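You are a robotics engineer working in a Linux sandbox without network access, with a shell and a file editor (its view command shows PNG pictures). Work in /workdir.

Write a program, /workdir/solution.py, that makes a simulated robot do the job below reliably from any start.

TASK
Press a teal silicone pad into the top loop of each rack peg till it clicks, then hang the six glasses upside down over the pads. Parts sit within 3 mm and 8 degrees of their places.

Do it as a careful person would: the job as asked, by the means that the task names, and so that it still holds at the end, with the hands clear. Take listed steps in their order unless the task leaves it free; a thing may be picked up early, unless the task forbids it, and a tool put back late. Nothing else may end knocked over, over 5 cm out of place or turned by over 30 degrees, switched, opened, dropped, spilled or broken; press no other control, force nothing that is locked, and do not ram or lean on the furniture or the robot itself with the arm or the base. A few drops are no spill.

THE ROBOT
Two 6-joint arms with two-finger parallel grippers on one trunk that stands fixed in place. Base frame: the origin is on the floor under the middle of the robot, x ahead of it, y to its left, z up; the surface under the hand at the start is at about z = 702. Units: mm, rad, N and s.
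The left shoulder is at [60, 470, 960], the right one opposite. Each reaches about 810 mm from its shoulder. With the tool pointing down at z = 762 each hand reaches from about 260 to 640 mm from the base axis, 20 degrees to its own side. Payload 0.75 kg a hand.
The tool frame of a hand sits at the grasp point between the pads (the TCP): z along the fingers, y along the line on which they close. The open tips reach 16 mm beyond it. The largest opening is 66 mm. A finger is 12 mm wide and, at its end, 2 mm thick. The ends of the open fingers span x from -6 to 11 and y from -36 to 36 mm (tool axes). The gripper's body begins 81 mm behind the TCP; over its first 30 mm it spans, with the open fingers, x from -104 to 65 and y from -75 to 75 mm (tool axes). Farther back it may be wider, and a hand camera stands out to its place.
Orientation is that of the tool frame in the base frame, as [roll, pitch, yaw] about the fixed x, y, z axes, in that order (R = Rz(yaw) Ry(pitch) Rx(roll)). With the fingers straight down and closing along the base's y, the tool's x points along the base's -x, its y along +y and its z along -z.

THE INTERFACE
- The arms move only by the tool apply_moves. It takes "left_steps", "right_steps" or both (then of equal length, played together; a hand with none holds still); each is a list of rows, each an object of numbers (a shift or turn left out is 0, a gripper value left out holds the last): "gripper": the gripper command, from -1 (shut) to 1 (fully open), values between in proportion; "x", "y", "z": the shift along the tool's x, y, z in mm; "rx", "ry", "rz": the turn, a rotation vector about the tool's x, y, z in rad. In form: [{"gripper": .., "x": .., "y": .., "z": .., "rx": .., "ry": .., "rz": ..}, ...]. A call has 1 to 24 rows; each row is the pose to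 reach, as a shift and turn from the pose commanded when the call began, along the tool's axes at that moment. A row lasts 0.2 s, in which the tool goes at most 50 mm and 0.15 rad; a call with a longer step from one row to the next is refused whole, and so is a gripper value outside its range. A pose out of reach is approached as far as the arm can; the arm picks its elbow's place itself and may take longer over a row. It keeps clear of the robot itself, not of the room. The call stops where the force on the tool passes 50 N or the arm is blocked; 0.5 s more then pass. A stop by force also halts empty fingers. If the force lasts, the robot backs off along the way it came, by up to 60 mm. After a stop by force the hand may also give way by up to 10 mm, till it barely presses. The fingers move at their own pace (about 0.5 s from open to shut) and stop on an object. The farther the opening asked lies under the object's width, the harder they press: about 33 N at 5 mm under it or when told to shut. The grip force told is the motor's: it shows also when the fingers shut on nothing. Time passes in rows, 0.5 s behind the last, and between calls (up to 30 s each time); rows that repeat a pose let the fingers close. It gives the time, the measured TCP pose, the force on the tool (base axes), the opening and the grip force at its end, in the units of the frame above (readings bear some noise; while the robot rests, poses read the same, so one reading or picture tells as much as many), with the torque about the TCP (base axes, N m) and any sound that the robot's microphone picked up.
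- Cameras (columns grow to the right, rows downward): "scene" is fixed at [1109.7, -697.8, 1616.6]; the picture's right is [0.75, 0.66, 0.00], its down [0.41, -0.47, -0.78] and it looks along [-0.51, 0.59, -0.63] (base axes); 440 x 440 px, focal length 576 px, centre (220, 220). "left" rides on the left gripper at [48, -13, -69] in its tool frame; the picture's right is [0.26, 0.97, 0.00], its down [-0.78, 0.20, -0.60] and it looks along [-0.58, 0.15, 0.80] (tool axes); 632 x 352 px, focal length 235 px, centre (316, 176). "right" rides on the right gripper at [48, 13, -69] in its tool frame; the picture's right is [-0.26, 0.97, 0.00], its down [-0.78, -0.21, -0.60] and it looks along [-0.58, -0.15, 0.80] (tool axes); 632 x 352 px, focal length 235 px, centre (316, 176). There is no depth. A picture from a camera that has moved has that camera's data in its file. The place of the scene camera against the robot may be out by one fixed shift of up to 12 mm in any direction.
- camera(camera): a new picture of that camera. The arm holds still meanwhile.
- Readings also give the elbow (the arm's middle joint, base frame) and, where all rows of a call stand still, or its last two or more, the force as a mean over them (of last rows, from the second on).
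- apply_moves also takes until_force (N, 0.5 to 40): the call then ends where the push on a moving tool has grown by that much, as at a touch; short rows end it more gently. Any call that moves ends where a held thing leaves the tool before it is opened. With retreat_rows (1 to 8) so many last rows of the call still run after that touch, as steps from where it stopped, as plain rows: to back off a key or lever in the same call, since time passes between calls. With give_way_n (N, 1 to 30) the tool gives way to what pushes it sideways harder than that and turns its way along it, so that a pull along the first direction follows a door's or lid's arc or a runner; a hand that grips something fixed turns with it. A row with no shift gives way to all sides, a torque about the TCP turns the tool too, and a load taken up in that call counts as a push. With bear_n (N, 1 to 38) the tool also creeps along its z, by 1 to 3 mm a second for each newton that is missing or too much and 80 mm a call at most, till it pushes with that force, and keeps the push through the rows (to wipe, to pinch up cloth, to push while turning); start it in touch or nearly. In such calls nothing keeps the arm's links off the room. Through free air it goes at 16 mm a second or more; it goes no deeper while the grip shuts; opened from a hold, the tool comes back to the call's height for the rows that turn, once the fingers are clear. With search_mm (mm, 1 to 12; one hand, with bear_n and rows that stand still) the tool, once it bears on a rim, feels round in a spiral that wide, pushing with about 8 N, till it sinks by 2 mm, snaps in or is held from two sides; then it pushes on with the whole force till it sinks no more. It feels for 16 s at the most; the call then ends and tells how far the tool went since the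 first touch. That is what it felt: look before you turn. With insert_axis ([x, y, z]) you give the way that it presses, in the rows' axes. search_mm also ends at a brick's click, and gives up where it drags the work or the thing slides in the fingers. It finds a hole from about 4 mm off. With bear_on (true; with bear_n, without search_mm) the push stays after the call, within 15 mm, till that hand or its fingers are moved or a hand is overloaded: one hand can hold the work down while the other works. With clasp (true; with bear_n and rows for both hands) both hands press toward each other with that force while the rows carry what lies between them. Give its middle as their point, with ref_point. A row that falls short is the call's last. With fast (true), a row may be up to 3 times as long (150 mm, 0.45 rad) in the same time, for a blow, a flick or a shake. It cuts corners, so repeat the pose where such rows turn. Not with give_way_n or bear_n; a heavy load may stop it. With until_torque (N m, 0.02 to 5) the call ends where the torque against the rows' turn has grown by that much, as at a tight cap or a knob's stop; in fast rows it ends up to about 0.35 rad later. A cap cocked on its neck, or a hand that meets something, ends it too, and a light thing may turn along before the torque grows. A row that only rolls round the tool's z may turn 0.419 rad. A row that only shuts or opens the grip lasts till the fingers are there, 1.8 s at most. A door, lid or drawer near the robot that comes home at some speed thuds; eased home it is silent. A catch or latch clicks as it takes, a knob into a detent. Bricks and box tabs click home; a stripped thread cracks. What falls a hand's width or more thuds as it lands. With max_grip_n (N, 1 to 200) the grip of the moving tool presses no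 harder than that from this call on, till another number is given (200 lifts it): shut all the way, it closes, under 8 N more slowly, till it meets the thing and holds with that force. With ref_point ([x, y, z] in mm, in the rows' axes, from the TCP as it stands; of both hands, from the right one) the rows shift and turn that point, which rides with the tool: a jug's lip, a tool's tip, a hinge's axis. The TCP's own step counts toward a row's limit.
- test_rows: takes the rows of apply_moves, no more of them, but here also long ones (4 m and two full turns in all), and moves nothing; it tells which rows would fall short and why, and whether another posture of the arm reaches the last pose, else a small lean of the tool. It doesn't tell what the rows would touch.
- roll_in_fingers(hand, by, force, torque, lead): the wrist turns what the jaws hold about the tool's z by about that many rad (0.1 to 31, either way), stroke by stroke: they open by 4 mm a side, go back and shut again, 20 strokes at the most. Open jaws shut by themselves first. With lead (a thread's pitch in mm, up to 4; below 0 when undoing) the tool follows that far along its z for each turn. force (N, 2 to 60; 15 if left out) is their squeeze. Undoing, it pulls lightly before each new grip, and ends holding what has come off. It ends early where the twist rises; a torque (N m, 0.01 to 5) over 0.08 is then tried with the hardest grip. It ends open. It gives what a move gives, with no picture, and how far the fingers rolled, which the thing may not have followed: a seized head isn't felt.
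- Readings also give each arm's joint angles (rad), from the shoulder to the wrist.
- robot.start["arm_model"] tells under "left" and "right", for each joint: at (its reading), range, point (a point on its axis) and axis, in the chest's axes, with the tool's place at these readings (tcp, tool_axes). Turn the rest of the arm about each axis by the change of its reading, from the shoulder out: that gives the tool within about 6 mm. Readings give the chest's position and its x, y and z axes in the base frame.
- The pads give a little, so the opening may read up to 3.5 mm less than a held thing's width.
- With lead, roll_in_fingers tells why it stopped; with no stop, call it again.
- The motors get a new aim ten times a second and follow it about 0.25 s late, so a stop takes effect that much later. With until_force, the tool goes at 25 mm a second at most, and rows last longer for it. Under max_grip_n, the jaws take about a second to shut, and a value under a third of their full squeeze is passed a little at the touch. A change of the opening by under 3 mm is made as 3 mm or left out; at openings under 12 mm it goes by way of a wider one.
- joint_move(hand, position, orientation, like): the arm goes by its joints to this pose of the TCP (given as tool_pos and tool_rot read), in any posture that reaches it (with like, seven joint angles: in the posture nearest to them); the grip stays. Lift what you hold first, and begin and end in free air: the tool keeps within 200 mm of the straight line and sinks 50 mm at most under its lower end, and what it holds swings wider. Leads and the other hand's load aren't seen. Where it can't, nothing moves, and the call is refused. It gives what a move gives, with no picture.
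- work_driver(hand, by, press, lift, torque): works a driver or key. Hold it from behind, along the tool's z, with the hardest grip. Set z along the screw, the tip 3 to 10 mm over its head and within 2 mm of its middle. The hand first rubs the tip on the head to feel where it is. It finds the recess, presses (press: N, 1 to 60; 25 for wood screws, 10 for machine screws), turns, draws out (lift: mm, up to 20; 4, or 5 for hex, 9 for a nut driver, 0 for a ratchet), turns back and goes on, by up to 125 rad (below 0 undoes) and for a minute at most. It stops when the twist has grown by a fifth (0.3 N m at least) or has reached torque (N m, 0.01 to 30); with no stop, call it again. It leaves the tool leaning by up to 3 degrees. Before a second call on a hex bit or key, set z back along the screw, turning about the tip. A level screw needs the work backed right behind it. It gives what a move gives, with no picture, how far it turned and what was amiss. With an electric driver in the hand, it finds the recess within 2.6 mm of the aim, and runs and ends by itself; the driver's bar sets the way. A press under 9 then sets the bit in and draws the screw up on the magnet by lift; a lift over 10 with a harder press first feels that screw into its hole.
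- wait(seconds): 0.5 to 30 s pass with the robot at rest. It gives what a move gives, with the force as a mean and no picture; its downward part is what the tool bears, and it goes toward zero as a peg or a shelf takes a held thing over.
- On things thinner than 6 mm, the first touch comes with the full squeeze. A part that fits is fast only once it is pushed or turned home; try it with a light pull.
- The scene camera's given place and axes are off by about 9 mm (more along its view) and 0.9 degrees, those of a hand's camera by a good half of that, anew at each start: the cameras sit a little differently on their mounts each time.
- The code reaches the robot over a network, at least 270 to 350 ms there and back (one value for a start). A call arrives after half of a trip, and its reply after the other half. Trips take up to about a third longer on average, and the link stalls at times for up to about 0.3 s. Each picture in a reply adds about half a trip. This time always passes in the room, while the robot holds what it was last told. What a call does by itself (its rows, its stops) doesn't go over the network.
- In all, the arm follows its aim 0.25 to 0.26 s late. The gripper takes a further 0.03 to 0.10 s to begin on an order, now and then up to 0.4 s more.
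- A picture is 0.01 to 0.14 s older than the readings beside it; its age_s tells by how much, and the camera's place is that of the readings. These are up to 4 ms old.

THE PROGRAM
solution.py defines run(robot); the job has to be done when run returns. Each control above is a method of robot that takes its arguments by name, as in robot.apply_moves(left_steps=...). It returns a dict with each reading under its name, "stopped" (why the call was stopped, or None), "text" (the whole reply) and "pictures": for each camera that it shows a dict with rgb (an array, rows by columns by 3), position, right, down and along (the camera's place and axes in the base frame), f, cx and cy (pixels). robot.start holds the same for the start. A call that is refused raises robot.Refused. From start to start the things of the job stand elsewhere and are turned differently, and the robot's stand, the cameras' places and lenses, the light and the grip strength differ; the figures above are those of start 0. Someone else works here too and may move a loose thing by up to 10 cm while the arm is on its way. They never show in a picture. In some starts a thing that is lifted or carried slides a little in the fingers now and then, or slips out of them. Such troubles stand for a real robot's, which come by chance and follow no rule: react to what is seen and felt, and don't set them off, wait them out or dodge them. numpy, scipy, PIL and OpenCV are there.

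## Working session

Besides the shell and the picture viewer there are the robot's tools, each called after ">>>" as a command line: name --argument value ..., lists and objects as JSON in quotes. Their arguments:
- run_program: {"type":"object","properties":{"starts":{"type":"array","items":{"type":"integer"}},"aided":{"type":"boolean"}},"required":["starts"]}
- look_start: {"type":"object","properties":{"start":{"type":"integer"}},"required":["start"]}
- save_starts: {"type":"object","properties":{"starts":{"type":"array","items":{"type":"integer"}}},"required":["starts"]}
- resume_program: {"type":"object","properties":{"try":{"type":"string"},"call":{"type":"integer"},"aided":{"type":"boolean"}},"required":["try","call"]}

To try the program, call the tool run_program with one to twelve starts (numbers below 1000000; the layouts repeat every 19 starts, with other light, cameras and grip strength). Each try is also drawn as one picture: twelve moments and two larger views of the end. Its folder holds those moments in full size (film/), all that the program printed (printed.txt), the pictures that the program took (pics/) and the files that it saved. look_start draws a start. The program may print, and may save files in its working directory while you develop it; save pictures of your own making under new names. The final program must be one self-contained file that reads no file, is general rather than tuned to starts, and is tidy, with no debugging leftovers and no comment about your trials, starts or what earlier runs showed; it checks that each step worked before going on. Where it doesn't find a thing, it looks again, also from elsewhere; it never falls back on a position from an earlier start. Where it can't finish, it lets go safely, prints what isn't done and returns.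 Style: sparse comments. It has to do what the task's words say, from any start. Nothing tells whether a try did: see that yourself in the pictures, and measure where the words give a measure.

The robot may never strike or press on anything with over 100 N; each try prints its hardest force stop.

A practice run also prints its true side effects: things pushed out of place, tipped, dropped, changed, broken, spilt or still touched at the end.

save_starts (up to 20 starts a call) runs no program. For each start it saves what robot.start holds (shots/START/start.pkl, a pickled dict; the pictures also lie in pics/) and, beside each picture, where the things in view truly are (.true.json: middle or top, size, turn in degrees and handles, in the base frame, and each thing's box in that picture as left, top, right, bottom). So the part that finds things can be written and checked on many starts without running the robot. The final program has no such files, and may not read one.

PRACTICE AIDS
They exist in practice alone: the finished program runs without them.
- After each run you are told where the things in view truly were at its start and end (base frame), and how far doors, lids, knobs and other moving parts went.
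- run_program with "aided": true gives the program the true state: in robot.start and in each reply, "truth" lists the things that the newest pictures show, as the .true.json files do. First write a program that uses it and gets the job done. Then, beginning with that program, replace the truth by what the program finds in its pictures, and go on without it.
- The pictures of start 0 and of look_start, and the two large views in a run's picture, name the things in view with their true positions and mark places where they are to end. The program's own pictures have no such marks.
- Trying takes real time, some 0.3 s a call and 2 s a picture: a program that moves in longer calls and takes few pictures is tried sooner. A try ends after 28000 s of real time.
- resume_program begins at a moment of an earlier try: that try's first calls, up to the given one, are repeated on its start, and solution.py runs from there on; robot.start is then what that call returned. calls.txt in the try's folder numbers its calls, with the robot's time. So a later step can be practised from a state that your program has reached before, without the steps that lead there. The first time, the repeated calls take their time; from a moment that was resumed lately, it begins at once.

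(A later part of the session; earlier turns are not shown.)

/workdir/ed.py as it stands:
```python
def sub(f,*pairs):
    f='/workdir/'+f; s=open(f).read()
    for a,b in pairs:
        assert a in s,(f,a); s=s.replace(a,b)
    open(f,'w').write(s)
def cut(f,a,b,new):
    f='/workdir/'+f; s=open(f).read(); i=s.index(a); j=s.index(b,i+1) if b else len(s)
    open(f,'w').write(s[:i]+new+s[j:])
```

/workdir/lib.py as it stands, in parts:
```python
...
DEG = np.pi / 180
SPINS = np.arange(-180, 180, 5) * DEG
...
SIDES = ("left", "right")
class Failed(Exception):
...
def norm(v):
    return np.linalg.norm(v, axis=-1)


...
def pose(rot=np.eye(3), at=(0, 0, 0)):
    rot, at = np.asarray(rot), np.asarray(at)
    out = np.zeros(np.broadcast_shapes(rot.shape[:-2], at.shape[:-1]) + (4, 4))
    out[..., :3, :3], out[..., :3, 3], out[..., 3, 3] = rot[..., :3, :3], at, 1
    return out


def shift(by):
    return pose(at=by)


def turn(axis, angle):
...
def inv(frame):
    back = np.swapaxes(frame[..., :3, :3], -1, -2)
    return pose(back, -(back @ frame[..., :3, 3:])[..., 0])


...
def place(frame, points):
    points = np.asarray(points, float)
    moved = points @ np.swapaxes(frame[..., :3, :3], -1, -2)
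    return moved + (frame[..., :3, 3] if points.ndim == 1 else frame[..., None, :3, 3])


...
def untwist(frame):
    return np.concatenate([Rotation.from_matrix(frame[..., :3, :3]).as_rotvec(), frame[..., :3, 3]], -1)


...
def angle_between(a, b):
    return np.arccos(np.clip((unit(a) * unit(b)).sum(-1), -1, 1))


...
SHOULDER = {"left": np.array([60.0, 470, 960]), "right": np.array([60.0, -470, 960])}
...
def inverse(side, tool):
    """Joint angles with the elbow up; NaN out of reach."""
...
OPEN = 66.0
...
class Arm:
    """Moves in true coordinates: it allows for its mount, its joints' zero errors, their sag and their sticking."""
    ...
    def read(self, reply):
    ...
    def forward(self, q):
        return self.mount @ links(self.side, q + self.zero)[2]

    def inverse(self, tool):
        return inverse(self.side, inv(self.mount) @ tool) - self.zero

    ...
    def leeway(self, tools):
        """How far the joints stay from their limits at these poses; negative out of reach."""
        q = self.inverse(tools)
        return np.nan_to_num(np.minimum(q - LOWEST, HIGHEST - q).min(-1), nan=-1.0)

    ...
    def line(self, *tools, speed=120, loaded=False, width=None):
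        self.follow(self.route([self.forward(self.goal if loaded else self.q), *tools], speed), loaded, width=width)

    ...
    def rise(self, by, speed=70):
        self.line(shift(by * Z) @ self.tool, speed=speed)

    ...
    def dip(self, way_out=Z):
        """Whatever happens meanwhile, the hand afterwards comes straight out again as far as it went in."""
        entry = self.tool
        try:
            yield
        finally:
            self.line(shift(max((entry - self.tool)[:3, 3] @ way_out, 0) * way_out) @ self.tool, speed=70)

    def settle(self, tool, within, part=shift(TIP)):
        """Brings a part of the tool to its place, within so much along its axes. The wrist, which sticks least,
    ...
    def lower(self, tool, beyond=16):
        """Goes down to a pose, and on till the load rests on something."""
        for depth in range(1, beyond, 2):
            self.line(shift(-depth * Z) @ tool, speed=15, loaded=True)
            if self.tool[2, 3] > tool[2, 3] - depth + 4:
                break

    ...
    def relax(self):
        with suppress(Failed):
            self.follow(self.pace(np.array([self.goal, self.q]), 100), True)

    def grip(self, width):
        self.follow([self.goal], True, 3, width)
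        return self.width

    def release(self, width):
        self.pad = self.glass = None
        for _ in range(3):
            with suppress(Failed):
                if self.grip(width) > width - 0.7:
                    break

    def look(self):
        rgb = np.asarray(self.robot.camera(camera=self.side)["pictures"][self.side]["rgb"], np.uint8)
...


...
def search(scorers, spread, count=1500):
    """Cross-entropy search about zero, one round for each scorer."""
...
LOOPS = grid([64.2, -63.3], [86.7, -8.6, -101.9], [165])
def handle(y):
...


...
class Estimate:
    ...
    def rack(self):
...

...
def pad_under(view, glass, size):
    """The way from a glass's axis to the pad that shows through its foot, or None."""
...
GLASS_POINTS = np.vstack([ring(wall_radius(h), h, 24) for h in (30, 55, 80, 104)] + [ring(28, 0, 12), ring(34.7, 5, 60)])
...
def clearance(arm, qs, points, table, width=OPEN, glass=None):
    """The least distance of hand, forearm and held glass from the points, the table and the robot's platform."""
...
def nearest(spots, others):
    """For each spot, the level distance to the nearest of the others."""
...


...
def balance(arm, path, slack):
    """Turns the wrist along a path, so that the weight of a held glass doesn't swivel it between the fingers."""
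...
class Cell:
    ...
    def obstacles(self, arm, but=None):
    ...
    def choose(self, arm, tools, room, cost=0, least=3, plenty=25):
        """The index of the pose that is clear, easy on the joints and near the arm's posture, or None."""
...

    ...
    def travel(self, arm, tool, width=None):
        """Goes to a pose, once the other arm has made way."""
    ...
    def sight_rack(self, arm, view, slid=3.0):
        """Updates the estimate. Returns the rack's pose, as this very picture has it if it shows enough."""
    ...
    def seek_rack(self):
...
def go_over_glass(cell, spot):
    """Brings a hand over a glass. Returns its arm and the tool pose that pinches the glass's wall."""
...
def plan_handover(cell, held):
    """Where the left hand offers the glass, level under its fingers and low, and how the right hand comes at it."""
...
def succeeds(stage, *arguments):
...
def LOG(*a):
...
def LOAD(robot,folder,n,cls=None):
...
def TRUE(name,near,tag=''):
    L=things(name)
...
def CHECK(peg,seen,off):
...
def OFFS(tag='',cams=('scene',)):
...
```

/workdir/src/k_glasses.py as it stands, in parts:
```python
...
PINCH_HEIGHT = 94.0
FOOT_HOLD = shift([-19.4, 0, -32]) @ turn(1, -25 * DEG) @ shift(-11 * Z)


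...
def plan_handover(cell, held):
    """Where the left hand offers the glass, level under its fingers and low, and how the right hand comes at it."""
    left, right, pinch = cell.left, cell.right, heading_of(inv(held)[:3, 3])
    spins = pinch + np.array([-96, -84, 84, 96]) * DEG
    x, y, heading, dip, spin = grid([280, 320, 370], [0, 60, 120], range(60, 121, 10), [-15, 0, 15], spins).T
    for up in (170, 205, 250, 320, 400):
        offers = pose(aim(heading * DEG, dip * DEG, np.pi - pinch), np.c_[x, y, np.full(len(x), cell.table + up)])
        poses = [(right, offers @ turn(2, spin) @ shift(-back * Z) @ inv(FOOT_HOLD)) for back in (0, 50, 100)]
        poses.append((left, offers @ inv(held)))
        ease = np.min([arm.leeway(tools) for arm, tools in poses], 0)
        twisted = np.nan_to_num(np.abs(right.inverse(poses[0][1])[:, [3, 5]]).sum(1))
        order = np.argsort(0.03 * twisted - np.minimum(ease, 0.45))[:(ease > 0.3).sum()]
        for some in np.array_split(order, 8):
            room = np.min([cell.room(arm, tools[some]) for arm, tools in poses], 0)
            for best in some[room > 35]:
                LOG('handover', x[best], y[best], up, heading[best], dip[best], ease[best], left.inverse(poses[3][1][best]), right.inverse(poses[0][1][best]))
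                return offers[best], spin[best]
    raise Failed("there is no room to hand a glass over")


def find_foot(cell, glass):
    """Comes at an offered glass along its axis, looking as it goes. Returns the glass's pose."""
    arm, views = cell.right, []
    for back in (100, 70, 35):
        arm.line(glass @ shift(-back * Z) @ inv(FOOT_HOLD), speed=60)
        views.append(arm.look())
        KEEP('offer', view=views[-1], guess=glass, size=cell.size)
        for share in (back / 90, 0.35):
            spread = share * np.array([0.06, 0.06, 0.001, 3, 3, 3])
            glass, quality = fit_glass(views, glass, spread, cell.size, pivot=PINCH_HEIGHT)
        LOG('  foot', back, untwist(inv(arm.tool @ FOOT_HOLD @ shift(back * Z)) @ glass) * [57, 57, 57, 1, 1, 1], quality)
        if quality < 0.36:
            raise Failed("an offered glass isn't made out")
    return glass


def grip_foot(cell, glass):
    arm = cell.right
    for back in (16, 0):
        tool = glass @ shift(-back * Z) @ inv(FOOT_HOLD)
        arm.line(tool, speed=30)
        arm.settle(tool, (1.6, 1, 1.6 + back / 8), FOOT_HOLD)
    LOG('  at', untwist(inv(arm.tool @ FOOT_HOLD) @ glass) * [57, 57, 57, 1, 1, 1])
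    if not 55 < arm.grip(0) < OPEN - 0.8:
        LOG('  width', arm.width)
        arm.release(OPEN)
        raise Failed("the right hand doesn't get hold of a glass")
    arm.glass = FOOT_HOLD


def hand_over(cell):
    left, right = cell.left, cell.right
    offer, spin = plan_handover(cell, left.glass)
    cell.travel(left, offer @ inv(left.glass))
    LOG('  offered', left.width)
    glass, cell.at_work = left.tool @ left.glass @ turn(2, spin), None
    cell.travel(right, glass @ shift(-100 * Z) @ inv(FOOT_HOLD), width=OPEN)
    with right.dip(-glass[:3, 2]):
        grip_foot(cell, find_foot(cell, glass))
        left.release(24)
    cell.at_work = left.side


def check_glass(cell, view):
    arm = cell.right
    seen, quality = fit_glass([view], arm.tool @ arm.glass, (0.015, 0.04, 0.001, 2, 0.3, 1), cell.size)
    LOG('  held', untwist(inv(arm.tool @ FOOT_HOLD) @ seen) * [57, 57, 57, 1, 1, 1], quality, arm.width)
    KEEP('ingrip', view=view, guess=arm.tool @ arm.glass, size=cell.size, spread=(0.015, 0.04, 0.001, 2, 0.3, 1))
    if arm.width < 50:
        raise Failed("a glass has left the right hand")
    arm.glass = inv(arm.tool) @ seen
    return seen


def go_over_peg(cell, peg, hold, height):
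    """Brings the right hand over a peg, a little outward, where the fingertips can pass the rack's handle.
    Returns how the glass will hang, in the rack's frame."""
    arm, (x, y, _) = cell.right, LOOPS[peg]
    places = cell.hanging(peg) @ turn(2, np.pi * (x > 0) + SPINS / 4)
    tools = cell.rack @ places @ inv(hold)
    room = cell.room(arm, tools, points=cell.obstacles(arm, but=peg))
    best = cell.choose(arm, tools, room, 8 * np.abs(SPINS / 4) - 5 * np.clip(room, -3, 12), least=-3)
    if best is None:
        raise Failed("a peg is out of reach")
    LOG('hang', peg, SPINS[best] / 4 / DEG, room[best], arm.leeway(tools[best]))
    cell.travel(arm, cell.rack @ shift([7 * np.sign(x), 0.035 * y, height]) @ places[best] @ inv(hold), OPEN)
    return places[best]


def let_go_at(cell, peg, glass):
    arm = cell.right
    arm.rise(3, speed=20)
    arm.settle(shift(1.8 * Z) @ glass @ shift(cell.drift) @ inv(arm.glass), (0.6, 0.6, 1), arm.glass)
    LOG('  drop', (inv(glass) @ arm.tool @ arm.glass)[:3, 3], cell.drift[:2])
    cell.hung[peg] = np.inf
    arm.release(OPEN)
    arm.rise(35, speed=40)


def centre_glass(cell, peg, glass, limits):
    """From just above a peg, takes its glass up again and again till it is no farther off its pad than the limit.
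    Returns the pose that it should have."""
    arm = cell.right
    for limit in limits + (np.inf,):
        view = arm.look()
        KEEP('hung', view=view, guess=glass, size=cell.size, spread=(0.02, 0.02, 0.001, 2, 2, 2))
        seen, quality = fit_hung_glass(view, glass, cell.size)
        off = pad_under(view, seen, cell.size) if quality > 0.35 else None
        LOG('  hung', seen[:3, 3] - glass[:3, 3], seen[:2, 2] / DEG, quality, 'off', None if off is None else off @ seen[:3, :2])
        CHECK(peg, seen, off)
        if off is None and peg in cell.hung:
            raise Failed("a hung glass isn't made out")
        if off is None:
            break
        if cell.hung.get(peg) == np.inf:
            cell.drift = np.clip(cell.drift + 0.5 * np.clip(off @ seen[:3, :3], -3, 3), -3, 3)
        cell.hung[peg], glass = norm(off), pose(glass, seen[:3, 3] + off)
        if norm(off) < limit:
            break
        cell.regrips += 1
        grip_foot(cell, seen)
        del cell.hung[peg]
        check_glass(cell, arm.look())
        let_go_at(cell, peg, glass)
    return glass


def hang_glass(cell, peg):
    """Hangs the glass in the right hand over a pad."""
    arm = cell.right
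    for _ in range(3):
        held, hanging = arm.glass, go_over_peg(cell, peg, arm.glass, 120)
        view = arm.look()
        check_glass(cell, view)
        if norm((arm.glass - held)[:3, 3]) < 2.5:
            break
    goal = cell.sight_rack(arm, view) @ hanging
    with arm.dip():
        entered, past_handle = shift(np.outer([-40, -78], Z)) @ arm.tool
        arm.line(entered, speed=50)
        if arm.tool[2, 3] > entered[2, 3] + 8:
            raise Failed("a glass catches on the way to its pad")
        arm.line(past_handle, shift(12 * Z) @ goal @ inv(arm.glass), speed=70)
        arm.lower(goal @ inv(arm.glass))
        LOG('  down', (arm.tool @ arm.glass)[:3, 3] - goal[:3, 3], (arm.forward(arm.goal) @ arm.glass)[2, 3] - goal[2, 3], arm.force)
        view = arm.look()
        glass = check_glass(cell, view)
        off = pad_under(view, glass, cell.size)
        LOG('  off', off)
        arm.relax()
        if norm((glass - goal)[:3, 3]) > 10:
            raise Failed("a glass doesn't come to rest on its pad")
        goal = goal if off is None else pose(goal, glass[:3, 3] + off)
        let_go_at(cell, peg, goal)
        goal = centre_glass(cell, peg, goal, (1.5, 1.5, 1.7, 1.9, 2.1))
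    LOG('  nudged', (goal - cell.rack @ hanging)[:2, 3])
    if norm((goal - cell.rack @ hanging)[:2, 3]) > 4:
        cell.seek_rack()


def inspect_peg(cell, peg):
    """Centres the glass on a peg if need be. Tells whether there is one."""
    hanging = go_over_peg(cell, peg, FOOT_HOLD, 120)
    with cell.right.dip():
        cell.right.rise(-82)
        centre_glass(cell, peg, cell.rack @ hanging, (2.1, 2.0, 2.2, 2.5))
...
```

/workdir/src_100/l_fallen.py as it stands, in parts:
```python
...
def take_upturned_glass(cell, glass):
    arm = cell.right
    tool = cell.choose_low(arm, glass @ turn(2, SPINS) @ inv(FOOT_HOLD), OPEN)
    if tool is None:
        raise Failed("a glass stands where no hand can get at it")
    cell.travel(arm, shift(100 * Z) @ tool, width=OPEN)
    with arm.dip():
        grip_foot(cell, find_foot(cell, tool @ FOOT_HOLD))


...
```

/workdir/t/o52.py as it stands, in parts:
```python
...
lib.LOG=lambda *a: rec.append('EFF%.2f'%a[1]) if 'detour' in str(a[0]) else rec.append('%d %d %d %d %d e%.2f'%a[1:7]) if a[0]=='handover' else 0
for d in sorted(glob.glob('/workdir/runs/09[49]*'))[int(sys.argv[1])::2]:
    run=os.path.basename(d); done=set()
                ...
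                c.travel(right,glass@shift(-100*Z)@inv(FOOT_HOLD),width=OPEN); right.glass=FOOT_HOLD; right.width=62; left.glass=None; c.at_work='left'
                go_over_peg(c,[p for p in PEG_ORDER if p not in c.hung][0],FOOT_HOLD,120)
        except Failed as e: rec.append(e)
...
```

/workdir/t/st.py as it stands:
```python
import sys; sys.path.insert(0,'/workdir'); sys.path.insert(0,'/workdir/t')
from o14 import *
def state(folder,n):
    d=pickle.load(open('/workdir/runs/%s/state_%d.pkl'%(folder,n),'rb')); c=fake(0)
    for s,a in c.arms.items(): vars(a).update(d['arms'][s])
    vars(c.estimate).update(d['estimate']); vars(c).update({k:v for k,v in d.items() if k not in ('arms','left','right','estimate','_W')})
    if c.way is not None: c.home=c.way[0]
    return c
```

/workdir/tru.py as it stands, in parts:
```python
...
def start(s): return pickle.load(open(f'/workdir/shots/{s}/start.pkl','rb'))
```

```bash
cd /workdir && cp -r src src_115 && cat > /tmp/e.py <<'EOF'
import sys; sys.path.insert(0,'/workdir')
from ed import *
f='src/k_glasses.py'
sub(f,
('''FOOT_HOLD = shift([-19.4, 0, -32]) @ turn(1, -25 * DEG) @ shift(-11 * Z)
''','''FIRM_HOLD = shift([-20.8, 0, -36]) @ turn(1, -40 * DEG) @ shift(-10.5 * Z)
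SLIM_HOLD = shift([-19.4, 0, -32]) @ turn(1, -25 * DEG) @ shift(-11 * Z)  # fits between two hung glasses
'''),
('''shift(-back * Z) @ inv(FOOT_HOLD)) for back in (0, 50, 100)]''','''shift(-back * Z) @ inv(FIRM_HOLD)) for back in (0, 50, 100)]'''),
('''arm.line(glass @ shift(-back * Z) @ inv(FOOT_HOLD), speed=60)''','''arm.line(glass @ shift(-back * Z) @ inv(FIRM_HOLD), speed=60)'''),
('''inv(arm.tool @ FOOT_HOLD @ shift(back * Z))''','''inv(arm.tool @ FIRM_HOLD @ shift(back * Z))'''),
('''    cell.travel(right, glass @ shift(-100 * Z) @ inv(FOOT_HOLD), width=OPEN)''','''    cell.travel(right, glass @ shift(-100 * Z) @ inv(FIRM_HOLD), width=OPEN)'''),
('''grip_foot(cell, find_foot(cell, glass))''','''grip_foot(right, find_foot(cell, glass), FIRM_HOLD)'''),
('''untwist(inv(arm.tool @ FOOT_HOLD) @ seen)''','''untwist(inv(arm.tool @ min((FIRM_HOLD, SLIM_HOLD), key=lambda h: abs(h - arm.glass)[0, 2])) @ seen)'''),
('''        grip_foot(cell, seen)''','''        grip_foot(arm, seen, SLIM_HOLD)'''),
('''    arm.rise(35, speed=40)
''','''    arm.line(shift(8 * Z) @ arm.tool, shift(37 * Z) @ glass @ inv(SLIM_HOLD), speed=50)
'''))
cut(f,'def grip_foot','def hand_over','''def grip_foot(arm, glass, hold):
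    for back in (16, 0):
        tool = glass @ shift(-back * Z) @ inv(hold)
        arm.line(tool, speed=30)
        arm.settle(tool, (1.6, 1, 1.6 + back / 8), hold)
    LOG('  at', untwist(inv(arm.tool @ hold) @ glass) * [57, 57, 57, 1, 1, 1])
    if not 55 < arm.grip(0) < OPEN - 0.8:
        LOG('  width', arm.width)
        arm.release(OPEN)
        raise Failed("the right hand doesn't get hold of a glass")
    arm.glass = hold


''')
cut(f,'def go_over_peg','def let_go_at','''def go_over_peg(cell, peg, hold):
    """Brings the right hand over a peg, square and a little outward, where the fingertips can pass the rack's handle.
    Returns how the glass will hang, in the rack's frame: turned so that the fingers stay off its neighbours."""
    arm, (x, y, _) = cell.right, LOOPS[peg]
    square, turns = cell.hanging(peg) @ turn(2, np.pi * (x > 0)), SPINS / 4
    tools = cell.rack @ square @ turn(2, turns) @ inv(hold)
    room = cell.room(arm, tools, points=cell.obstacles(arm, but=peg))
    best = cell.choose(arm, tools, room, 8 * np.abs(turns) - 5 * np.clip(room, -3, 12), least=-3)
    if best is None:
        raise Failed("a peg is out of reach")
    LOG('hang', peg, turns[best] / DEG, room[best], arm.leeway(tools[best]))
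    cell.travel(arm, cell.rack @ shift([9 * np.sign(x), 0.035 * y, 120]) @ square @ inv(hold), OPEN)
    return square @ turn(2, turns[best])


@contextmanager
def under_handle(arm):
    """Meanwhile the fingertips are lower than the rack's handle, where the hand is free to turn."""
    with arm.dip():
        for tool in shift(np.outer([-40, -78], Z)) @ arm.tool:
            arm.line(tool, speed=55)
            if arm.tool[2, 3] > tool[2, 3] + 8:
                raise Failed("the hand is held up on its way down to a peg")
        try:
            yield
        finally:
            arm.line(tool)


''')
s=open(f).read(); s=s[:s.index('def hang_glass')]+'''def hang_glass(cell, peg):
    """Hangs the glass in the right hand over a pad."""
    arm = cell.right
    for _ in range(3):
        held, hanging = arm.glass, go_over_peg(cell, peg, arm.glass)
        view = arm.look()
        check_glass(cell, view)
        TRUE('embossed', place(arm.tool @ arm.glass, 52 * Z), angle_between((arm.tool @ arm.glass)[:3, 2], Z) / DEG)
        if norm((arm.glass - held)[:3, 3]) < 2.5:
            break
    goal = cell.sight_rack(arm, view) @ hanging
    with under_handle(arm):
        arm.line(*shift(np.outer([24, 12], Z)) @ goal @ inv(arm.glass), speed=90)
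        arm.lower(goal @ inv(arm.glass))
        LOG('  down', (arm.tool @ arm.glass)[:3, 3] - goal[:3, 3], (arm.forward(arm.goal) @ arm.glass)[2, 3] - goal[2, 3], arm.force)
        view = arm.look()
        glass = check_glass(cell, view)
        off = pad_under(view, glass, cell.size)
        CHECK(peg, glass, off)
        arm.relax()
        if norm((glass - goal)[:3, 3]) > 10:
            raise Failed("a glass doesn't come to rest on its pad")
        goal = goal if off is None else pose(goal, glass[:3, 3] + off)
        let_go_at(cell, peg, goal)
        goal = centre_glass(cell, peg, goal, (1.5, 1.5, 1.7, 1.9, 2.1))
    LOG('  nudged', (goal - cell.rack @ hanging)[:2, 3])
    if norm((goal - cell.rack @ hanging)[:2, 3]) > 4:
        cell.seek_rack()


def inspect_peg(cell, peg):
    """Centres the glass on a peg if need be. Tells whether there is one."""
    glass = cell.rack @ go_over_peg(cell, peg, SLIM_HOLD)
    with under_handle(cell.right):
        cell.right.line(shift(37 * Z) @ glass @ inv(SLIM_HOLD))
        centre_glass(cell, peg, glass, (2.1, 2.0, 2.2, 2.5))
    return peg in cell.hung
'''
open(f,'w').write(s)
sub('src/l_fallen.py',('inv(FOOT_HOLD)','inv(FIRM_HOLD)'),('grip_foot(cell, find_foot(cell, tool @ FOOT_HOLD))','grip_foot(arm, find_foot(cell, tool @ FIRM_HOLD), FIRM_HOLD)'))
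EOF
python /tmp/e.py; grep -n FOOT_HOLD src/*.py; python build.py; sed -i 's/FOOT_HOLD,120/FIRM_HOLD/; s/FOOT_HOLD/FIRM_HOLD/g; s#runs/09\[49\]\*#runs/109*#' t/o52.py; cd t; (python o52.py 0 > /tmp/a0 & python o52.py 1 > /tmp/a1; wait); cat /tmp/a0 /tmp/a1 | wc -l;  cat /tmp/a0 /tmp/a1 | awk 'NR%3==0' | cut -c1-150; cat /tmp/a0 /tmp/a1 | grep -E "EFF|reach|no " | cut -c1-150
```

```text
58
101 | 479 | 2 | 320 120 170 80 15 e0.34 | l g0.10 h235 n51 | r g0.12 h414 n57 | 1s
101 | 716 | 5 | 320 120 170 80 15 e0.34 | l g0.10 h176 n55 | r g0.10 h297 n27 | 1s
112 | 378 | 0 | 280 60 205 80 15 e0.52 | l g0.11 h241 n52 | r g0.12 h335 n59 | 1s
112 | 519 | 3 | 320 120 170 80 15 e0.34 | l g0.12 h208 n58 | r g0.11 h336 n53 | 1s
112 | 635 | 5 | 280 60 205 80 15 e0.52 | l g0.11 h224 n36 | r g0.10 h291 n26 | 1s
114 | 601 | 2 | 280 60 205 70 15 e0.47 | l g0.13 h247 n54 | r g0.10 h283 n26 | 1s
114 | 741 | 5 | l g0.10 h158 n23 | l g0.00 h55 n6 | l g0.00 h5 n5 | 0s
116 | 628 | 2 | 320 60 205 70 15 e0.42 | l g0.10 h205 n56 | r g0.31 h324 n48 | 2s
116 | 768 | 5 | 280 120 205 80 15 e0.42 | l g0.12 h196 n37 | r g0.10 h298 n29 | 1s
102 | 607 | 2 | 320 120 205 80 15 e0.38 | l g0.10 h281 n56 | r g0.31 h507 n65 | 1s
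111 | 395 | 0 | 280 60 205 90 15 e0.43 | l g0.11 h324 n60 | r g0.22 h460 n61 | 1s
111 | 541 | 3 | 320 60 205 70 15 e0.45 | l g0.11 h189 n54 | r g0.11 h314 n51 | 2s
111 | 652 | 5 | 320 120 205 70 15 e0.34 | l g0.11 h197 n61 | r g0.10 h291 n24 | 1s
113 | 734 | 2 | 280 60 205 70 15 e0.44 | l g0.11 h233 n59 | r g0.10 h341 n33 | 2s
113 | 873 | 5 | 320 60 205 60 15 e0.46 | l g0.10 h284 n32 | r g0.10 h262 n21 | 1s
115 | 415 | 2 | 280 120 205 80 15 e0.42 | l g0.10 h252 n55 | the right arm finds no clear way | 1s
115 | 552 | 5 | l g0.05 h138 n20 | l g0.00 h55 n6 | l g0.00 h5 n5 | 0s
117 | 384 | 1 | 320 60 205 70 15 e0.46 | l g0.10 h174 n54 | r g0.10 h283 n26 | 2s
117 | 524 | 4 | 320 120 205 80 15 e0.40 | l g0.11 h304 n40 | r g0.10 h271 n26 | 1s
113 | 783 | 3 | 280 60 205 70 15 e0.44 | EFF0.30 | l g0.12 h218 n34 | r g0.10 h344 n29 | 1s
115 | 415 | 2 | 280 120 205 80 15 e0.42 | l g0.10 h252 n55 | the right arm finds no clear way | 1s
```

```bash
cd /workdir/t && cat > o57.py <<'EOF'
from views import *
def follow(self,path,loaded=False,rest=2,width=None):
    self.q=self.goal=path[-1]
    if width is not None: self.width=width
Arm.follow=follow
c=state('109_start115',415); c.random=np.random.default_rng(415)
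spot=c.glasses.pop(np.argmin(nearest(c.glasses,SHOULDER['left']))); arm,grip=go_over_glass(c,spot); arm.glass=inv(grip)@shift(spot); arm.width=4
left,right=c.left,c.right; offer,spin=plan_handover(c,left.glass); c.travel(left,offer@inv(left.glass))
glass,c.at_work=left.tool@left.glass@turn(2,spin),None
T=glass@shift(-100*Z)@inv(FIRM_HOLD); print(right.q,right.inverse(T),c.room(right,T[None]))
c.travel(right,T,width=OPEN); right.glass=FIRM_HOLD; right.width=62; left.glass=None; c.at_work='left'
print('there', place(right.tool@right.glass,GLASS_POINTS)[:,2].min()-c.table, clearance(right,right.q[None],c.obstacles(right),c.table,62,right.glass))
q0=right.q
for k in range(8):
    right.q=right.goal=q0
    try: go_over_peg(c,0,FIRM_HOLD); print('ok',right.q)
    except Failed as e: print(e)
EOF
python o57.py
```

```text
[ 0.33 -0.36  1.88  0.01  1.41 -0.  ] [ 1.35  0.51  1.91 -2.27  0.85  0.82] [43.53]
there 164.41732751776078 [43.53]
the right arm finds no clear way
the right arm finds no clear way
the right arm finds no clear way
the right arm finds no clear way
the right arm finds no clear way
the right arm finds no clear way
the right arm finds no clear way
the right arm finds no clear way
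```

```bash
cd /workdir/t && cat >> o57.py <<'EOF'
arm=right; right.q=q0
x,y,_=LOOPS[0]; T=c.rack@shift([9*np.sign(x),.035*y,120])@c.hanging(0)@turn(2,np.pi)@inv(FIRM_HOLD)
print(q0,arm.inverse(T),clearance(arm,arm.inverse(T)[None],c.obstacles(arm),c.table,62,arm.glass))
path=np.linspace(q0,arm.inverse(T),21); print(np.c_[path[:,3:],balance(arm,path,.1)[:,3:]])
EOF
python o57.py | tail -22
```

```text
[ 0.33 -0.36  1.88  0.01  1.41 -0.  ] [ 1.35  0.51  1.91 -2.27  0.85  0.82] [43.53]
there 164.41732751776078 [43.53]
the right arm finds no clear way
the right arm finds no clear way
the right arm finds no clear way
the right arm finds no clear way
the right arm finds no clear way
the right arm finds no clear way
the right arm finds no clear way
the right arm finds no clear wayTraceback (most recent call last):
  File "/workdir/t/o57.py", line 20, in <module>
    print(q0,arm.inverse(T),clearance(arm,arm.inverse(T)[None],c.obstacles(arm),c.table,62,arm.glass))
                            ~~~~~~~~~^^^^^^^^^^^^^^^^^^^^^^^^^^^^^^^^^^^^^^^^^^^^^^^^^^^^^^^^^^^^^^^^
  File "/workdir/lib.py", line 933, in clearance
    points = points[cKDTree(place(tool, -130 * Z)).query(points)[0] < 300]
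                    ~~~~~~~^^^^^^^^^^^^^^^^^^^^^^^
  File "scipy/spatial/_ckdtree.pyx", line 560, in scipy.spatial._ckdtree.cKDTree.__init__
ValueError: data must be finite, check for nan or inf values
```

```bash
cd /workdir && cat > /tmp/e.py <<'EOF'
import sys; sys.path.insert(0,'/workdir')
from ed import *
f='src/k_glasses.py'
cut(f,'def go_over_peg','@contextmanager','''def go_over_peg(cell, peg, hold):
    """Brings the right hand over a peg, a little outward, where the fingertips can pass the rack's handle.
    Returns how the glass will hang, in the rack's frame: turned so that the fingers stay off its neighbours."""
    arm, (x, y, _), turns = cell.right, LOOPS[peg], SPINS / 4
    places = cell.hanging(peg) @ turn(2, np.pi * (x > 0) + turns)
    tools, above = (cell.rack @ shift(by) @ places @ inv(hold) for by in (0 * Z, [12 * np.sign(x), 0.035 * y, 120]))
    room = np.where(arm.leeway(above) > 0.1, cell.room(arm, tools, points=cell.obstacles(arm, but=peg)), -np.inf)
    best = cell.choose(arm, above, room, 8 * np.abs(turns) - 5 * np.clip(room, -3, 12), least=-3)
    if best is None:
        raise Failed("a peg is out of reach")
    LOG('hang', peg, turns[best] / DEG, room[best], arm.leeway(above[best]))
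    cell.travel(arm, above[best], OPEN)
    return places[best]


''')
sub(f,('''    """Meanwhile the fingertips are lower than the rack's handle, where the hand is free to turn."""''','''    """Takes the fingertips down past the rack's handle, and afterwards back up the same way."""'''),
('''arm.line(*shift(np.outer([24, 12], Z)) @ goal @ inv(arm.glass), speed=90)''','''arm.line(shift(12 * Z) @ goal @ inv(arm.glass), speed=70)'''))
EOF
python /tmp/e.py; python build.py; cd t; (python o52.py 0 > /tmp/a0 & python o52.py 1 > /tmp/a1; wait); cat /tmp/a0 /tmp/a1 | wc -l; cat /tmp/a0 /tmp/a1 | grep -E "EFF|reach|no " | cut -c1-150; cd ..; cat > t/e43.py <<'EOF'
def _run(robot):
    p=np.array(robot.start['right_tool_pos']); import glob
    FROM={'110':332,'102':518,'115':329,'117':342,'111':395,'101':392,'112':378}
    def gap(k):
        d=_pk.load(open('/workdir/runs/109_start%s/state_%d.pkl'%(k,FROM[k]),'rb')); return sum(np.abs(d['arms'][s]['q']-np.delete(robot.start[s+'_joint angles'],2)).sum() for s in SIDES)
    k=min(FROM,key=gap); cell=LOAD(robot,'109_start'+k,FROM[k])
    succeeds(persist,cell,hang_next_glass); OFFS('end',('scene','right'))
EOF
python build.py t/e43.py
```

```text
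58
113 | 783 | 3 | 280 60 205 70 15 e0.44 | EFF0.30 | l g0.12 h218 n34 | r g0.10 h328 n28 | 1s
117 | 430 | 2 | 320 120 205 80 15 e0.40 | l g0.11 h354 n59 | EFF0.36 | r g0.14 h351 n71 | 1s
```

>>> resume_program --try "109_start110" --call 332 --aided true

```text
start 110: the program ran to its end; ended at 1953 s after 534 calls; force stops 0; side effects: drip tray was pushed out of place; picture: runs/116_start110/film.png
truly, at the start (base frame, mm): embossed glass middle [374.0, 353.0, 750.0], turned -90.0 degrees; embossed glass middle [483.0, 402.0, 750.0], turned -63.0 degrees; embossed glass middle [394.0, 201.0, 750.0], turned -129.0 degrees; embossed glass middle [548.0, 200.0, 750.0], turned 7.0 degrees; embossed glass middle [626.0, 347.0, 750.0], turned -157.0 degrees; embossed glass middle [653.0, 201.0, 750.0], turned 111.0 degrees; silicone pad middle [564.0, -206.0, 706.0], turned 81.0 degrees; silicone pad middle [450.0, -174.0, 706.0], turned -151.0 degrees; silicone pad middle [317.0, -108.0, 706.0], turned -65.0 degrees; silicone pad middle [446.0, -9.0, 706.0], turned 32.0 degrees; silicone pad middle [486.0, -283.0, 706.0], turned 22.0 degrees; silicone pad middle [542.0, -272.0, 706.0], turned 96.0 degrees
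truly, at the end (base frame, mm): embossed glass middle [428.0, -276.0, 833.0], turned 58.0 degrees; embossed glass middle [477.0, -193.0, 833.0], turned 166.0 degrees; embossed glass middle [321.0, -208.0, 833.0], turned -107.0 degrees; embossed glass middle [377.0, -353.0, 833.0], turned -65.0 degrees; embossed glass middle [372.0, -129.0, 836.0], turned -76.0 degrees; embossed glass middle [724.0, 90.0, 737.0], turned 135.0 degrees; silicone pad middle [270.0, -285.0, 868.0], turned 177.0 degrees; glass rack middle [378.0, -233.0, 812.0], turned -122.0 degrees; drip tray middle [378.0, -231.0, 706.0], turned -122.0 degrees; folded paper middle [636.0, -310.0, 703.0], its own corners [[627.0, -247.0, 711.0], [639.0, -373.0, 698.0], [646.0, -372.0, 698.0], [632.0, -247.0, 711.0]], 100% lying open; folded paper middle [722.0, -219.0, 704.0], its own corners [[649.0, -256.0, 698.0], [754.0, -233.0, 698.0], [732.0, -186.0, 698.0], [647.0, -251.0, 698.0]], 100% lying open
truly, parts that move: tea box flap turns from 0 (shut) to 160 (open) degrees: 152.1 at the start, 152.1 to 152.1 on the way, 152.1 at the end; bottle flip cap turns from 0 (shut) to 150 (open) degrees: 139.4 at the start, 139.4 to 139.4 on the way, 139.4 at the end
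Broke off a step: a glass lies where no hand can get at it
```

```bash
cd /workdir && ./L 116 | grep -vE "rim|settle|SAVED|handover|lying|grainy" | cut -c1-170 | head -150
```

```text
/workdir/runs/116_start110
333 714 glass [374. 355. 700.15] left lean 4.01
336 720 true embossed [374.0, 353.0, 750.0] est-true [2.07 0.45 -1.96] tilt 0 yaw -90.0
342 732 pinch 3.2
345 746 offered 3.2
349 754 foot 100 [2.02 -1.03 0.04 2.43 -1.84 -3.73] 0.59
351 758 foot 70 [2.09 -2.67 -0.04 0.09 3.5 1.66] 0.61
353 761 foot 35 [0.97 -2.92 -0. -0.86 0.79 2.76] 0.57
356 768 at [0.17 0.78 0.37 1.16 -0.71 -0.63]
359 776 hang 1 -2.5 20.15 0.36
365 799 held [-0.63 7.53 -0.01 -0.02 0.46 -3.19] 0.44 61.8
365 799 true 172.21 embossed [437.0, -279.0, 957.0] est-true [0.84 1.1 0.61] tilt 172 yaw 58.0
365 799 hang 1 -1.25 18.66 0.47
367 802 held [-0.77 7.58 0.03 -0.25 0.45 -3.35] 0.54 61.8
367 802 true 179.37 embossed [439.0, -283.0, 949.0] est-true [0.52 1.51 0.42] tilt 179 yaw 57.0
371 813 down [2.39 1.06 3.96] -1.0 [1.3 -0.5 6.2]
372 813 held [-0.32 8.57 -0.01 -3.48 0.57 -1.97] 0.51 60.4
372 813 TRUEOFF 1 [5.29 -1. ] err [-0.22 -0.05] tilt 179 rack [(381.0, -232.0, -124.0)]
379 825 drop [0.59 0.77 -2.75] [0.8 0.2]
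382 830 hung [0.24 0.2 -0.15] [-0.07 0.33] 0.51 off [0.29 -0.18]
382 830 TRUEOFF 1 [0.84 -0.54] err [-0.55 0.35] tilt 180 rack [(381.0, -232.0, -124.0)]
384 836 nudged [0.54 1.27]
384 836 glass [395. 203.5 700.15] left lean 4.01
387 844 true embossed [394.0, 201.0, 750.0] est-true [2.39 0.11 -1.94] tilt 0 yaw -129.0
393 855 pinch 2.5
396 869 offered 2.5
400 878 foot 100 [1.4 -2.04 -0.16 1.52 -1.75 -3.85] 0.61
402 881 foot 70 [1.5 -3.01 0.22 -1.46 5.1 3.07] 0.59
404 884 foot 35 [1.53 -2.55 0.19 -0.02 0.49 3.47] 0.57
406 890 at [-0.28 0.27 0.11 0.15 -0.64 0.66]
409 897 hang 4 2.5 20.14 0.83
414 916 held [-1.52 -5.3 -0.01 -0.15 0.68 0.66] 0.55 63.1
414 916 true 173.94 embossed [314.0, -203.0, 959.0] est-true [-8.14 7.32 -2.22] tilt 173 yaw -110.0
421 932 down [2.64 1.31 -2.78] -7.0 [-2.4 -1.8 8.1]
422 932 held [-1.1 -0.26 -0.04 3.51 0.96 1.35] 0.43 63.0
422 932 TRUEOFF 4 [-3.8 1.56] err [-2.15 -0.93] tilt 179 rack [(382.0, -232.0, -124.0)]
427 942 drop [0.79 -0.03 -1.65] [0.95 0.11]
430 947 hung [-0.48 0.88 5.74] [0.21 -0.29] 0.52 off [1.82 1.17]
430 947 TRUEOFF 4 [1.77 2.42] err [0.06 -1.25] tilt 180 rack [(382.0, -232.0, -124.0)]
432 953 at [0.05 -0.34 -0.14 0.15 -0.22 -1.16]
434 955 held [0.04 -0.35 0.01 1.15 0.52 -1.57] 0.59 63.4
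436 959 drop [1.54 1.05 -1.44] [1.86 0.7 ]
439 963 hung [1.05 -2.86 1.78] [-0.35 0.27] 0.53 off [-1.81 -0.64]
439 963 TRUEOFF 4 [-0.59 -0.81] err [-1.22 0.17] tilt 180 rack [(381.0, -232.0, -124.0)]
442 970 at [0.1 0.21 0.03 -0.69 -0.5 0.81]
444 972 held [0.1 -0.09 -0.01 -0.46 0.52 1.95] 0.59 61.4
452 985 drop [1.18 -0.57 -2.24] [0.95 0.38]
455 989 hung [1.05 -0.98 0.67] [-0.09 0.57] 0.53 off [-0.92 0.13]
455 989 TRUEOFF 4 [0.59 0.81] err [-1.5 -0.67] tilt 180 rack [(381.0, -232.0, -124.0)]
457 996 nudged [0.5 -0.79]
457 996 glass [483.5 404.5 700.15] left lean 4.01
461 1006 true embossed [483.0, 402.0, 750.0] est-true [2.04 0.46 -1.86] tilt 0 yaw -63.0
467 1017 pinch 3.7
470 1031 offered 3.2
473 1037 foot 100 [1.34 -1.58 0.22 1.33 -0.94 -0.28] 0.57
475 1040 foot 70 [1.45 -2.48 -0.33 0.43 2.84 -1.6 ] 0.56
477 1043 foot 35 [-0.9 -0.27 -0.05 0.03 -0.57 0.9 ] 0.55
479 1049 at [0.09 -0.3 -0.06 -0.48 0.49 -0.21]
482 1056 hang 0 30.0 4.68 0.63
487 1073 held [-1.06 3.25 -0.02 -3.01 0.33 -0.06] 0.45 59.8
487 1073 true 176.03 embossed [497.0, -200.0, 955.0] est-true [-0.01 0.62 0.31] tilt 175 yaw 163.0
487 1073 hang 0 26.25 4.58 0.6
489 1075 held [-0.97 3.95 -0.02 -3.21 0.45 -0.05] 0.52 59.8
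489 1075 true 179.13 embossed [494.0, -202.0, 949.0] est-true [0.25 1.55 0.85] tilt 178 yaw 166.0
494 1088 down [0.3 1.46 2.59] -3.0 [1.4 0.2 6.8]
495 1088 held [-1.01 4.2 -0.02 -3.92 0.39 -0.55] 0.46 59.8
495 1088 TRUEOFF 0 [1.87 -1.22] err [-0.45 0.72] tilt 178 rack [(381.0, -232.0, -123.0)]
503 1102 drop [1.25 0.5 -1.46] [0.5 0.44]
506 1107 hung [-0.65 1.96 -0.86] [-0.37 -0.03] 0.54 off [-1.11 -0.42]
506 1107 TRUEOFF 0 [-0.87 -0.5 ] err [-0.24 0.08] tilt 180 rack [(381.0, -231.0, -123.0)]
508 1113 nudged [-1.01 2.62]
508 1113 glass [548. 202. 700.15] left lean 4.01
511 1121 true embossed [548.0, 200.0, 750.0] est-true [1.39 -0.33 -1.86] tilt 0 yaw 7.0
518 1134 pinch 3.2
520 1144 offered 2.5
523 1151 foot 100 [-2.49 -2.73 -0.19 9.17 2.55 -2.91] 0.54
525 1154 foot 70 [0.3 -2.68 0.13 -0.07 -0.81 1.91] 0.54
527 1157 foot 35 [0.26 0.92 -0.05 -0.07 -1.46 0.56] 0.56
531 1166 at [-0.15 0.2 -0.2 -0.08 -0. -0.3 ]
534 1173 hang 2 -30.0 3.4 0.26
538 1186 held [-1.32 0.77 -0.01 -0.06 0.21 0.25] 0.45 61.0
538 1186 true 177.24 embossed [387.0, -362.0, 950.0] est-true [0.53 1.41 1.78] tilt 179 yaw -65.0
542 1197 down [0.69 -0.99 3.2 ] -1.0 [0.2 -1.3 9.7]
543 1197 held [-1.91 0.82 -0.01 -0.76 0.18 -0.42] 0.5 61.0
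543 1197 TRUEOFF 2 [2.17 2.88] err [0.8 -0.78] tilt 178 rack [(381.0, -231.0, -123.0)]
552 1212 drop [-0.13 0.1 -1.47] [-0.06 0.23]
555 1217 hung [-0.69 0.57 -1.57] [0.19 0.14] 0.51 off [-0.53 -0.25]
555 1217 TRUEOFF 2 [-1. 0.06] err [0.47 -0.31] tilt 180 rack [(380.0, -231.0, -123.0)]
557 1224 nudged [-1.66 1.52]
557 1224 glass [624.5 349. 700.15] left lean 4.01
560 1231 true embossed [626.0, 347.0, 750.0] est-true [2.04 0.82 -1.86] tilt 0 yaw -157.0
567 1244 pinch 2.8
569 1252 offered 2.6
572 1259 foot 100 [0.7 -2.85 -0.04 2.83 1.6 0.42] 0.6
574 1262 foot 70 [2.98 -2.76 -0.28 1.62 -1.5 0.18] 0.59
576 1265 foot 35 [-1.17 0.85 0.09 0.53 -0.08 -0.38] 0.54
578 1271 at [-0.14 0.2 -0.21 0.37 -0.01 0.85]
581 1278 hang 3 -30.0 4.33 0.83
586 1298 held [1.09 -6.48 0.01 -5.2 0.07 0.75] 0.56 58.9
586 1298 true 172.98 embossed [366.0, -117.0, 954.0] est-true [-8.25 3.34 1.98] tilt 175 yaw -94.0
586 1298 hang 3 -23.75 4.25 0.9
587 1302 ! stopped in row 5 (right hand): the held thing left the tool; the commanded pose is now the measured one thud
587 1302 FAILED the right arm was stopped in row 5 (right hand): the held thing left the tool; the commanded pose is now the measured one
590 1309 by pads [0. 0. 1.01 -2.99 2.76 0. ] [0.77]
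590 1309 true glass rack [379.0, -230.0, 812.0] est-true [2.2 1.72 -1.36] tilt 0 yaw -123.0
633 1401 survey 18 pads [] glasses [[654.0, 205.0]]
633 1401 hang 3 -23.75 5.03 0.88
640 1421 hung [7.43 8.21 -2.34] [0.08 -0.16] 0.25 off None
640 1421 TRUEOFF 3 [-4.42 -2.35] err None tilt 139 rack [(379.0, -230.0, -123.0)]
642 1427 glass [654.5 205. 698.29] left lean 18.43
647 1442 true embossed [653.0, 201.0, 750.0] est-true [1.39 0.45 -1.86] tilt 0 yaw 111.0
653 1453 pinch 3.8
655 1463 offered 3.6
659 1472 foot 100 [5.77 -2.16 0.22 -2.61 5.23 -2.09] 0.47
661 1476 foot 70 [1.81 1.98 -0.17 -2.09 6.87 3.57] 0.62
663 1479 foot 35 [0.58 0.28 -0.12 0.14 -0.55 1.83] 0.61
666 1486 at [0.08 -0.01 0.25 -1.42 -0.39 -0.02]
669 1493 hang 3 -30.0 4.33 0.82
673 1507 held [-0.8 -1.79 0. -0. 0.2 -1.19] 0.57 60.8
673 1507 true 178.09 embossed [363.0, -116.0, 956.0] est-true [2.42 -0.61 1.67] tilt 179 yaw 87.0
676 1516 FAILED the hand is held up on its way down to a peg
679 1526 by pads [0. 0. 1.24 -0.82 -4.91 0. ] [0.55]
679 1526 true glass rack [378.0, -232.0, 812.0] est-true [-0.13 0.02 -1.36] tilt 0 yaw -122.0
679 1526 hang 3 -31.25 4.13 0.76
682 1537 held [-0.07 2.65 -0.03 -3.85 0.33 -0.95] 0.33 59.8
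682 1537 true 175.13 embossed [361.0, -117.0, 952.0] est-true [-2.12 3.26 0.26] tilt 166 yaw 86.0
682 1537 hang 3 -26.25 3.86 0.86
684 1540 held [-1.11 9.34 0. -6.72 -0.12 -1.28] 0.49 59.8
684 1540 true 173.46 embossed [363.0, -122.0, 949.0] est-true [0.62 3.37 1.78] tilt 170 yaw 81.0
684 1540 hang 3 -22.5 3.62 0.91
686 1543 held [-3.44 -3.76 -0.33 -6.05 -0.48 -4.82] 0.56 59.8
686 1543 true 176.81 embossed [359.0, -120.0, 950.0] est-true [2.88 0.57 1.2 ] tilt 175 yaw 78.0
688 1548 FAILED the hand is held up on its way down to a peg
691 1558 by pads [0. 0. 0.41 -1.04 0.51 0. ] [0.58]
691 1558 true glass rack [378.0, -232.0, 812.0] est-true [-0.76 0.99 -1.36] tilt 0 yaw -122.0
691 1558 hang 3 -23.75 3.17 0.87
692 1563 ! stopped in row 15 (right hand): the held thing left the tool; the commanded pose is now the measured one thud
692 1563 FAILED the right arm was stopped in row 15 (right hand): the held thing left the tool; the commanded pose is now the measured one
694 1567 by pads [0. 0. -1.21 3.3 1.2 0. ] [0.79]
694 1567 true glass rack [378.0, -233.0, 812.0] est-true [2.69 1.33 -1.36] tilt 0 yaw -122.0
737 1655 survey 18 pads [] glasses []
737 1655 hang 3 -23.75 5.03 0.89
744 1676 hung [-7.58 1.14 1.69] [0.21 -0.09] 0.22 off None
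744 1676 TRUEOFF 3 [-2.42 -2.67] err None tilt 142 rack [(378.0, -233.0, -122.0)]
746 1681 FAILED a glass lies where no hand can get at it
749 1688 by pads [0. 0. -0.09 0.23 0.2 0. ] [0.76]
749 1688 true glass rack [378.0, -233.0, 812.0] est-true [2.99 1.38 -1.36] tilt 0 yaw -122.0
796 1790 survey 18 pads [] glasses []
796 1790 hang 3 -23.75 5.03 0.89
803 1811 hung [-7.81 0.92 1.54] [0.43 -0.43] 0.2 off None
```

```bash
cd /workdir; cat > t/o58.py <<'EOF'
import glob,re,sys,numpy as np
for f in sorted(sum([glob.glob('/workdir/runs/%s*/log.txt'%a) for a in sys.argv[1:]],[])):
    out=[]; new=False
    for l in open(f,errors='ignore'):
        if 'offered' in l: new=True
        m=re.search(r'held \[(.*?)\] (\S+) (\S+)',l)
        if m and len(m[1].split())==6 and new:
            v=np.array(m[1].split(),float); out.append('%+d/%+d/%.0f'%(round(v[1]),round(v[3]),float(m[3]))); new=False
        if ' ! ' in l and 'left the tool' in l: out.append('LOST-'+('R' if 'right' in l else 'L'))
    if out: print(f.split('/')[-2].replace('start',''),*out)
EOF
python t/o58.py 068 094 099 109 116
```

```text
068_12 +2/+0/62 +5/-1/62 +1/+0/63 +0/+0/63 +8/-2/63 -2/+2/62 LOST-R
068_15 +0/+1/64 +1/-3/61 +0/+1/64 +4/-2/62 +7/-1/63 -3/+1/64
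068_16 -2/+2/63 +2/-1/63 +0/+1/62 -1/+1/63 +4/-1/63 +0/+2/64
068_18 -1/+1/63 LOST-R -1/+3/64 +7/-1/63 +0/+2/63 +0/+2/64
068_20 +0/+2/64 +1/+1/64 -1/+0/63 +0/+1/63 +0/-2/62 +0/+1/63
068_21 +3/+0/63 +5/-1/63 +0/+1/64 +0/-1/62 +1/+0/62 -1/+2/63
068_32 +3/-2/60 +0/+1/62 +1/+0/62 -1/+1/62 +0/+1/62 -1/+3/62
094_14 +1/+2/63 +0/+1/63 +0/+2/63 +0/+1/63 +0/+1/63 -1/+2/63
094_2 +1/+0/63 +1/+1/64 +0/+2/63 +2/-2/61 -1/+0/63 -3/+2/63
094_20 +2/+0/62 +1/+2/64 +0/+2/64 -1/+2/64 +0/+1/63 +0/-1/63
094_25 +0/+1/64 +0/+1/63 -1/+2/64 -1/+2/63 +0/+1/64 +0/+1/64
094_3 -1/+1/63 +0/+2/64 +0/+1/64 -2/+2/64 -1/+1/63 -1/+0/62
094_4 -1/+1/62 +0/+1/64 -1/+1/63 -1/+2/64 -1/+1/64 -1/+2/64
099_100 +0/+2/64 -1/+0/63 +0/+2/64 +2/+0/64 -1/+2/64 +0/+2/64
099_101 LOST-R -2/+1/63 +0/-3/61 +3/-1/62 -1/+1/64 LOST-R LOST-R LOST-R LOST-R LOST-R
099_102 -2/+1/62 +2/-1/62 +1/-1/62 +2/-1/62 LOST-R +2/-2/61 LOST-R LOST-L -2/+2/63
099_103 +0/+1/63 +0/+0/63 +2/-4/61 +4/-1/64 +4/+1/64 -1/+2/64
099_105 -1/+2/63 -1/+2/63 +4/+2/64 -1/+1/64 +0/+1/63 +0/+2/64
099_106 +7/-1/62 +2/+0/62 -1/+2/64 -1/+0/62 +0/+1/62 -1/+1/63
099_107 +0/+2/62 -3/+1/63 +2/-2/61 +2/-3/60 -3/+1/63 +2/-4/61
099_13 -1/+1/61 +0/+1/62 -1/+2/62 +0/+0/61 -1/+1/62 LOST-L +3/+0/62
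099_9 -8/+2/63 +0/+2/64 -1/+2/62 -2/+3/63 LOST-L LOST-L
109_101 +0/+2/63 +0/+2/63 +1/+2/64 +0/-2/62 -1/+2/63 +5/+1/65
109_102 +0/+0/62 +0/+0/62 LOST-R +4/-3/61 -2/+2/64 -1/+2/63
109_110 +0/+1/63 LOST-R +2/-2/62 +1/+1/62
109_111 +0/+2/64 -1/+1/63 +0/+1/63 -1/+2/63 -1/+2/63 -1/+2/62
109_112 +0/+0/61 -1/+3/62 +1/+0/61 -1/+2/62 +0/+2/62 +1/+0/60
109_113 -1/+0/63 +0/+1/63 +0/+1/63 -1/+1/62 +1/+0/64 -1/+1/63
109_114 +0/+1/62 +3/+1/64 +3/+1/64 +3/+1/64 +3/+1/64 LOST-L
109_115 +0/+1/64 +2/-2/63 +5/+1/64 -1/+1/64 +1/+0/64 +1/+1/64
109_116 LOST-L -1/+3/64 +3/-4/60 +1/-2/61 +0/+0/62 +1/+0/63 +2/-3/61
109_117 +0/+2/64 +0/+2/64 +1/+0/63 +0/+1/64 -1/+1/63 +0/-1/63
116_110 +8/+0/62 -5/+0/63 +3/-3/60 +1/+0/61 -6/-5/59 LOST-R -2/+0/61 LOST-R
```

>>> resume_program --try "109_start115" --call 329 --aided true

```text
start 115: the program ran to its end; ended at 2388 s after 725 calls; force stops 0; side effects: drip tray was pushed out of place; picture: runs/117_start115/film.png
truly, at the start (base frame, mm): embossed glass middle [371.0, 392.0, 764.0], turned 136.0 degrees; embossed glass middle [561.0, 312.0, 764.0], turned 93.0 degrees; embossed glass middle [418.0, 177.0, 764.0], turned 144.0 degrees; embossed glass middle [552.0, 142.0, 764.0], turned 24.0 degrees; embossed glass middle [695.0, 306.0, 764.0], turned 107.0 degrees; embossed glass middle [699.0, 152.0, 764.0], turned 84.0 degrees; silicone pad middle [366.0, -76.0, 720.0], turned -110.0 degrees; silicone pad middle [368.0, -395.0, 720.0], turned 88.0 degrees; silicone pad middle [212.0, -242.0, 720.0], turned -22.0 degrees; silicone pad middle [454.0, -246.0, 720.0], turned 103.0 degrees; silicone pad middle [386.0, -332.0, 720.0], turned -69.0 degrees; silicone pad middle [396.0, -205.0, 720.0], turned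 -6.0 degrees; glass rack middle [546.0, -65.0, 826.0], turned -91.0 degrees; drip tray middle [546.0, -65.0, 720.0], turned -91.0 degrees; folded paper middle [516.0, -364.0, 717.0], its own corners [[521.0, -301.0, 725.0], [505.0, -426.0, 712.0], [512.0, -427.0, 712.0], [526.0, -301.0, 725.0]], 100% lying open
truly, at the end (base frame, mm): embossed glass middle [434.0, -203.0, 847.0], turned -29.0 degrees; embossed glass middle [495.0, -132.0, 847.0], turned 178.0 degrees; embossed glass middle [718.0, 192.0, 750.0], turned -71.0 degrees; embossed glass middle [336.0, -120.0, 847.0], turned -157.0 degrees; embossed glass middle [375.0, -276.0, 847.0], turned -92.0 degrees; embossed glass middle [397.0, -49.0, 847.0], turned -51.0 degrees; silicone pad middle [277.0, -193.0, 882.0], turned 128.0 degrees; glass rack middle [391.0, -155.0, 826.0], turned -130.0 degrees; drip tray middle [393.0, -155.0, 720.0], turned -130.0 degrees; folded paper middle [516.0, -364.0, 717.0], its own corners [[521.0, -301.0, 725.0], [505.0, -426.0, 712.0], [512.0, -427.0, 712.0], [526.0, -301.0, 725.0]], 100% lying open; folded paper middle [560.0, -415.0, 715.0], its own corners [[579.0, -356.0, 712.0], [534.0, -472.0, 720.0], [541.0, -475.0, 719.0], [584.0, -358.0, 712.0]], 100% lying open; folded paper middle [575.0, -399.0, 720.0], its own corners [[516.0, -385.0, 718.0], [600.0, -425.0, 717.0], [610.0, -390.0, 715.0], [517.0, -380.0, 717.0]], 100% lying open; folded paper middle [618.0, -305.0, 719.0], its own corners [[554.0, -357.0, 720.0], [652.0, -313.0, 712.0], [620.0, -271.0, 712.0], [551.0, -353.0, 720.0]], 100% lying open
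truly, parts that move: tea box flap turns from 0 (shut) to 160 (open) degrees: 127.9 at the start, 127.9 to 127.9 on the way, 127.9 at the end; left table drawer slides from 0 (shut) to 440 (open) mm: 0 at the start, 0 to 0 on the way, 0 at the end
Broke off a step: a glass lies where no hand can get at it
```

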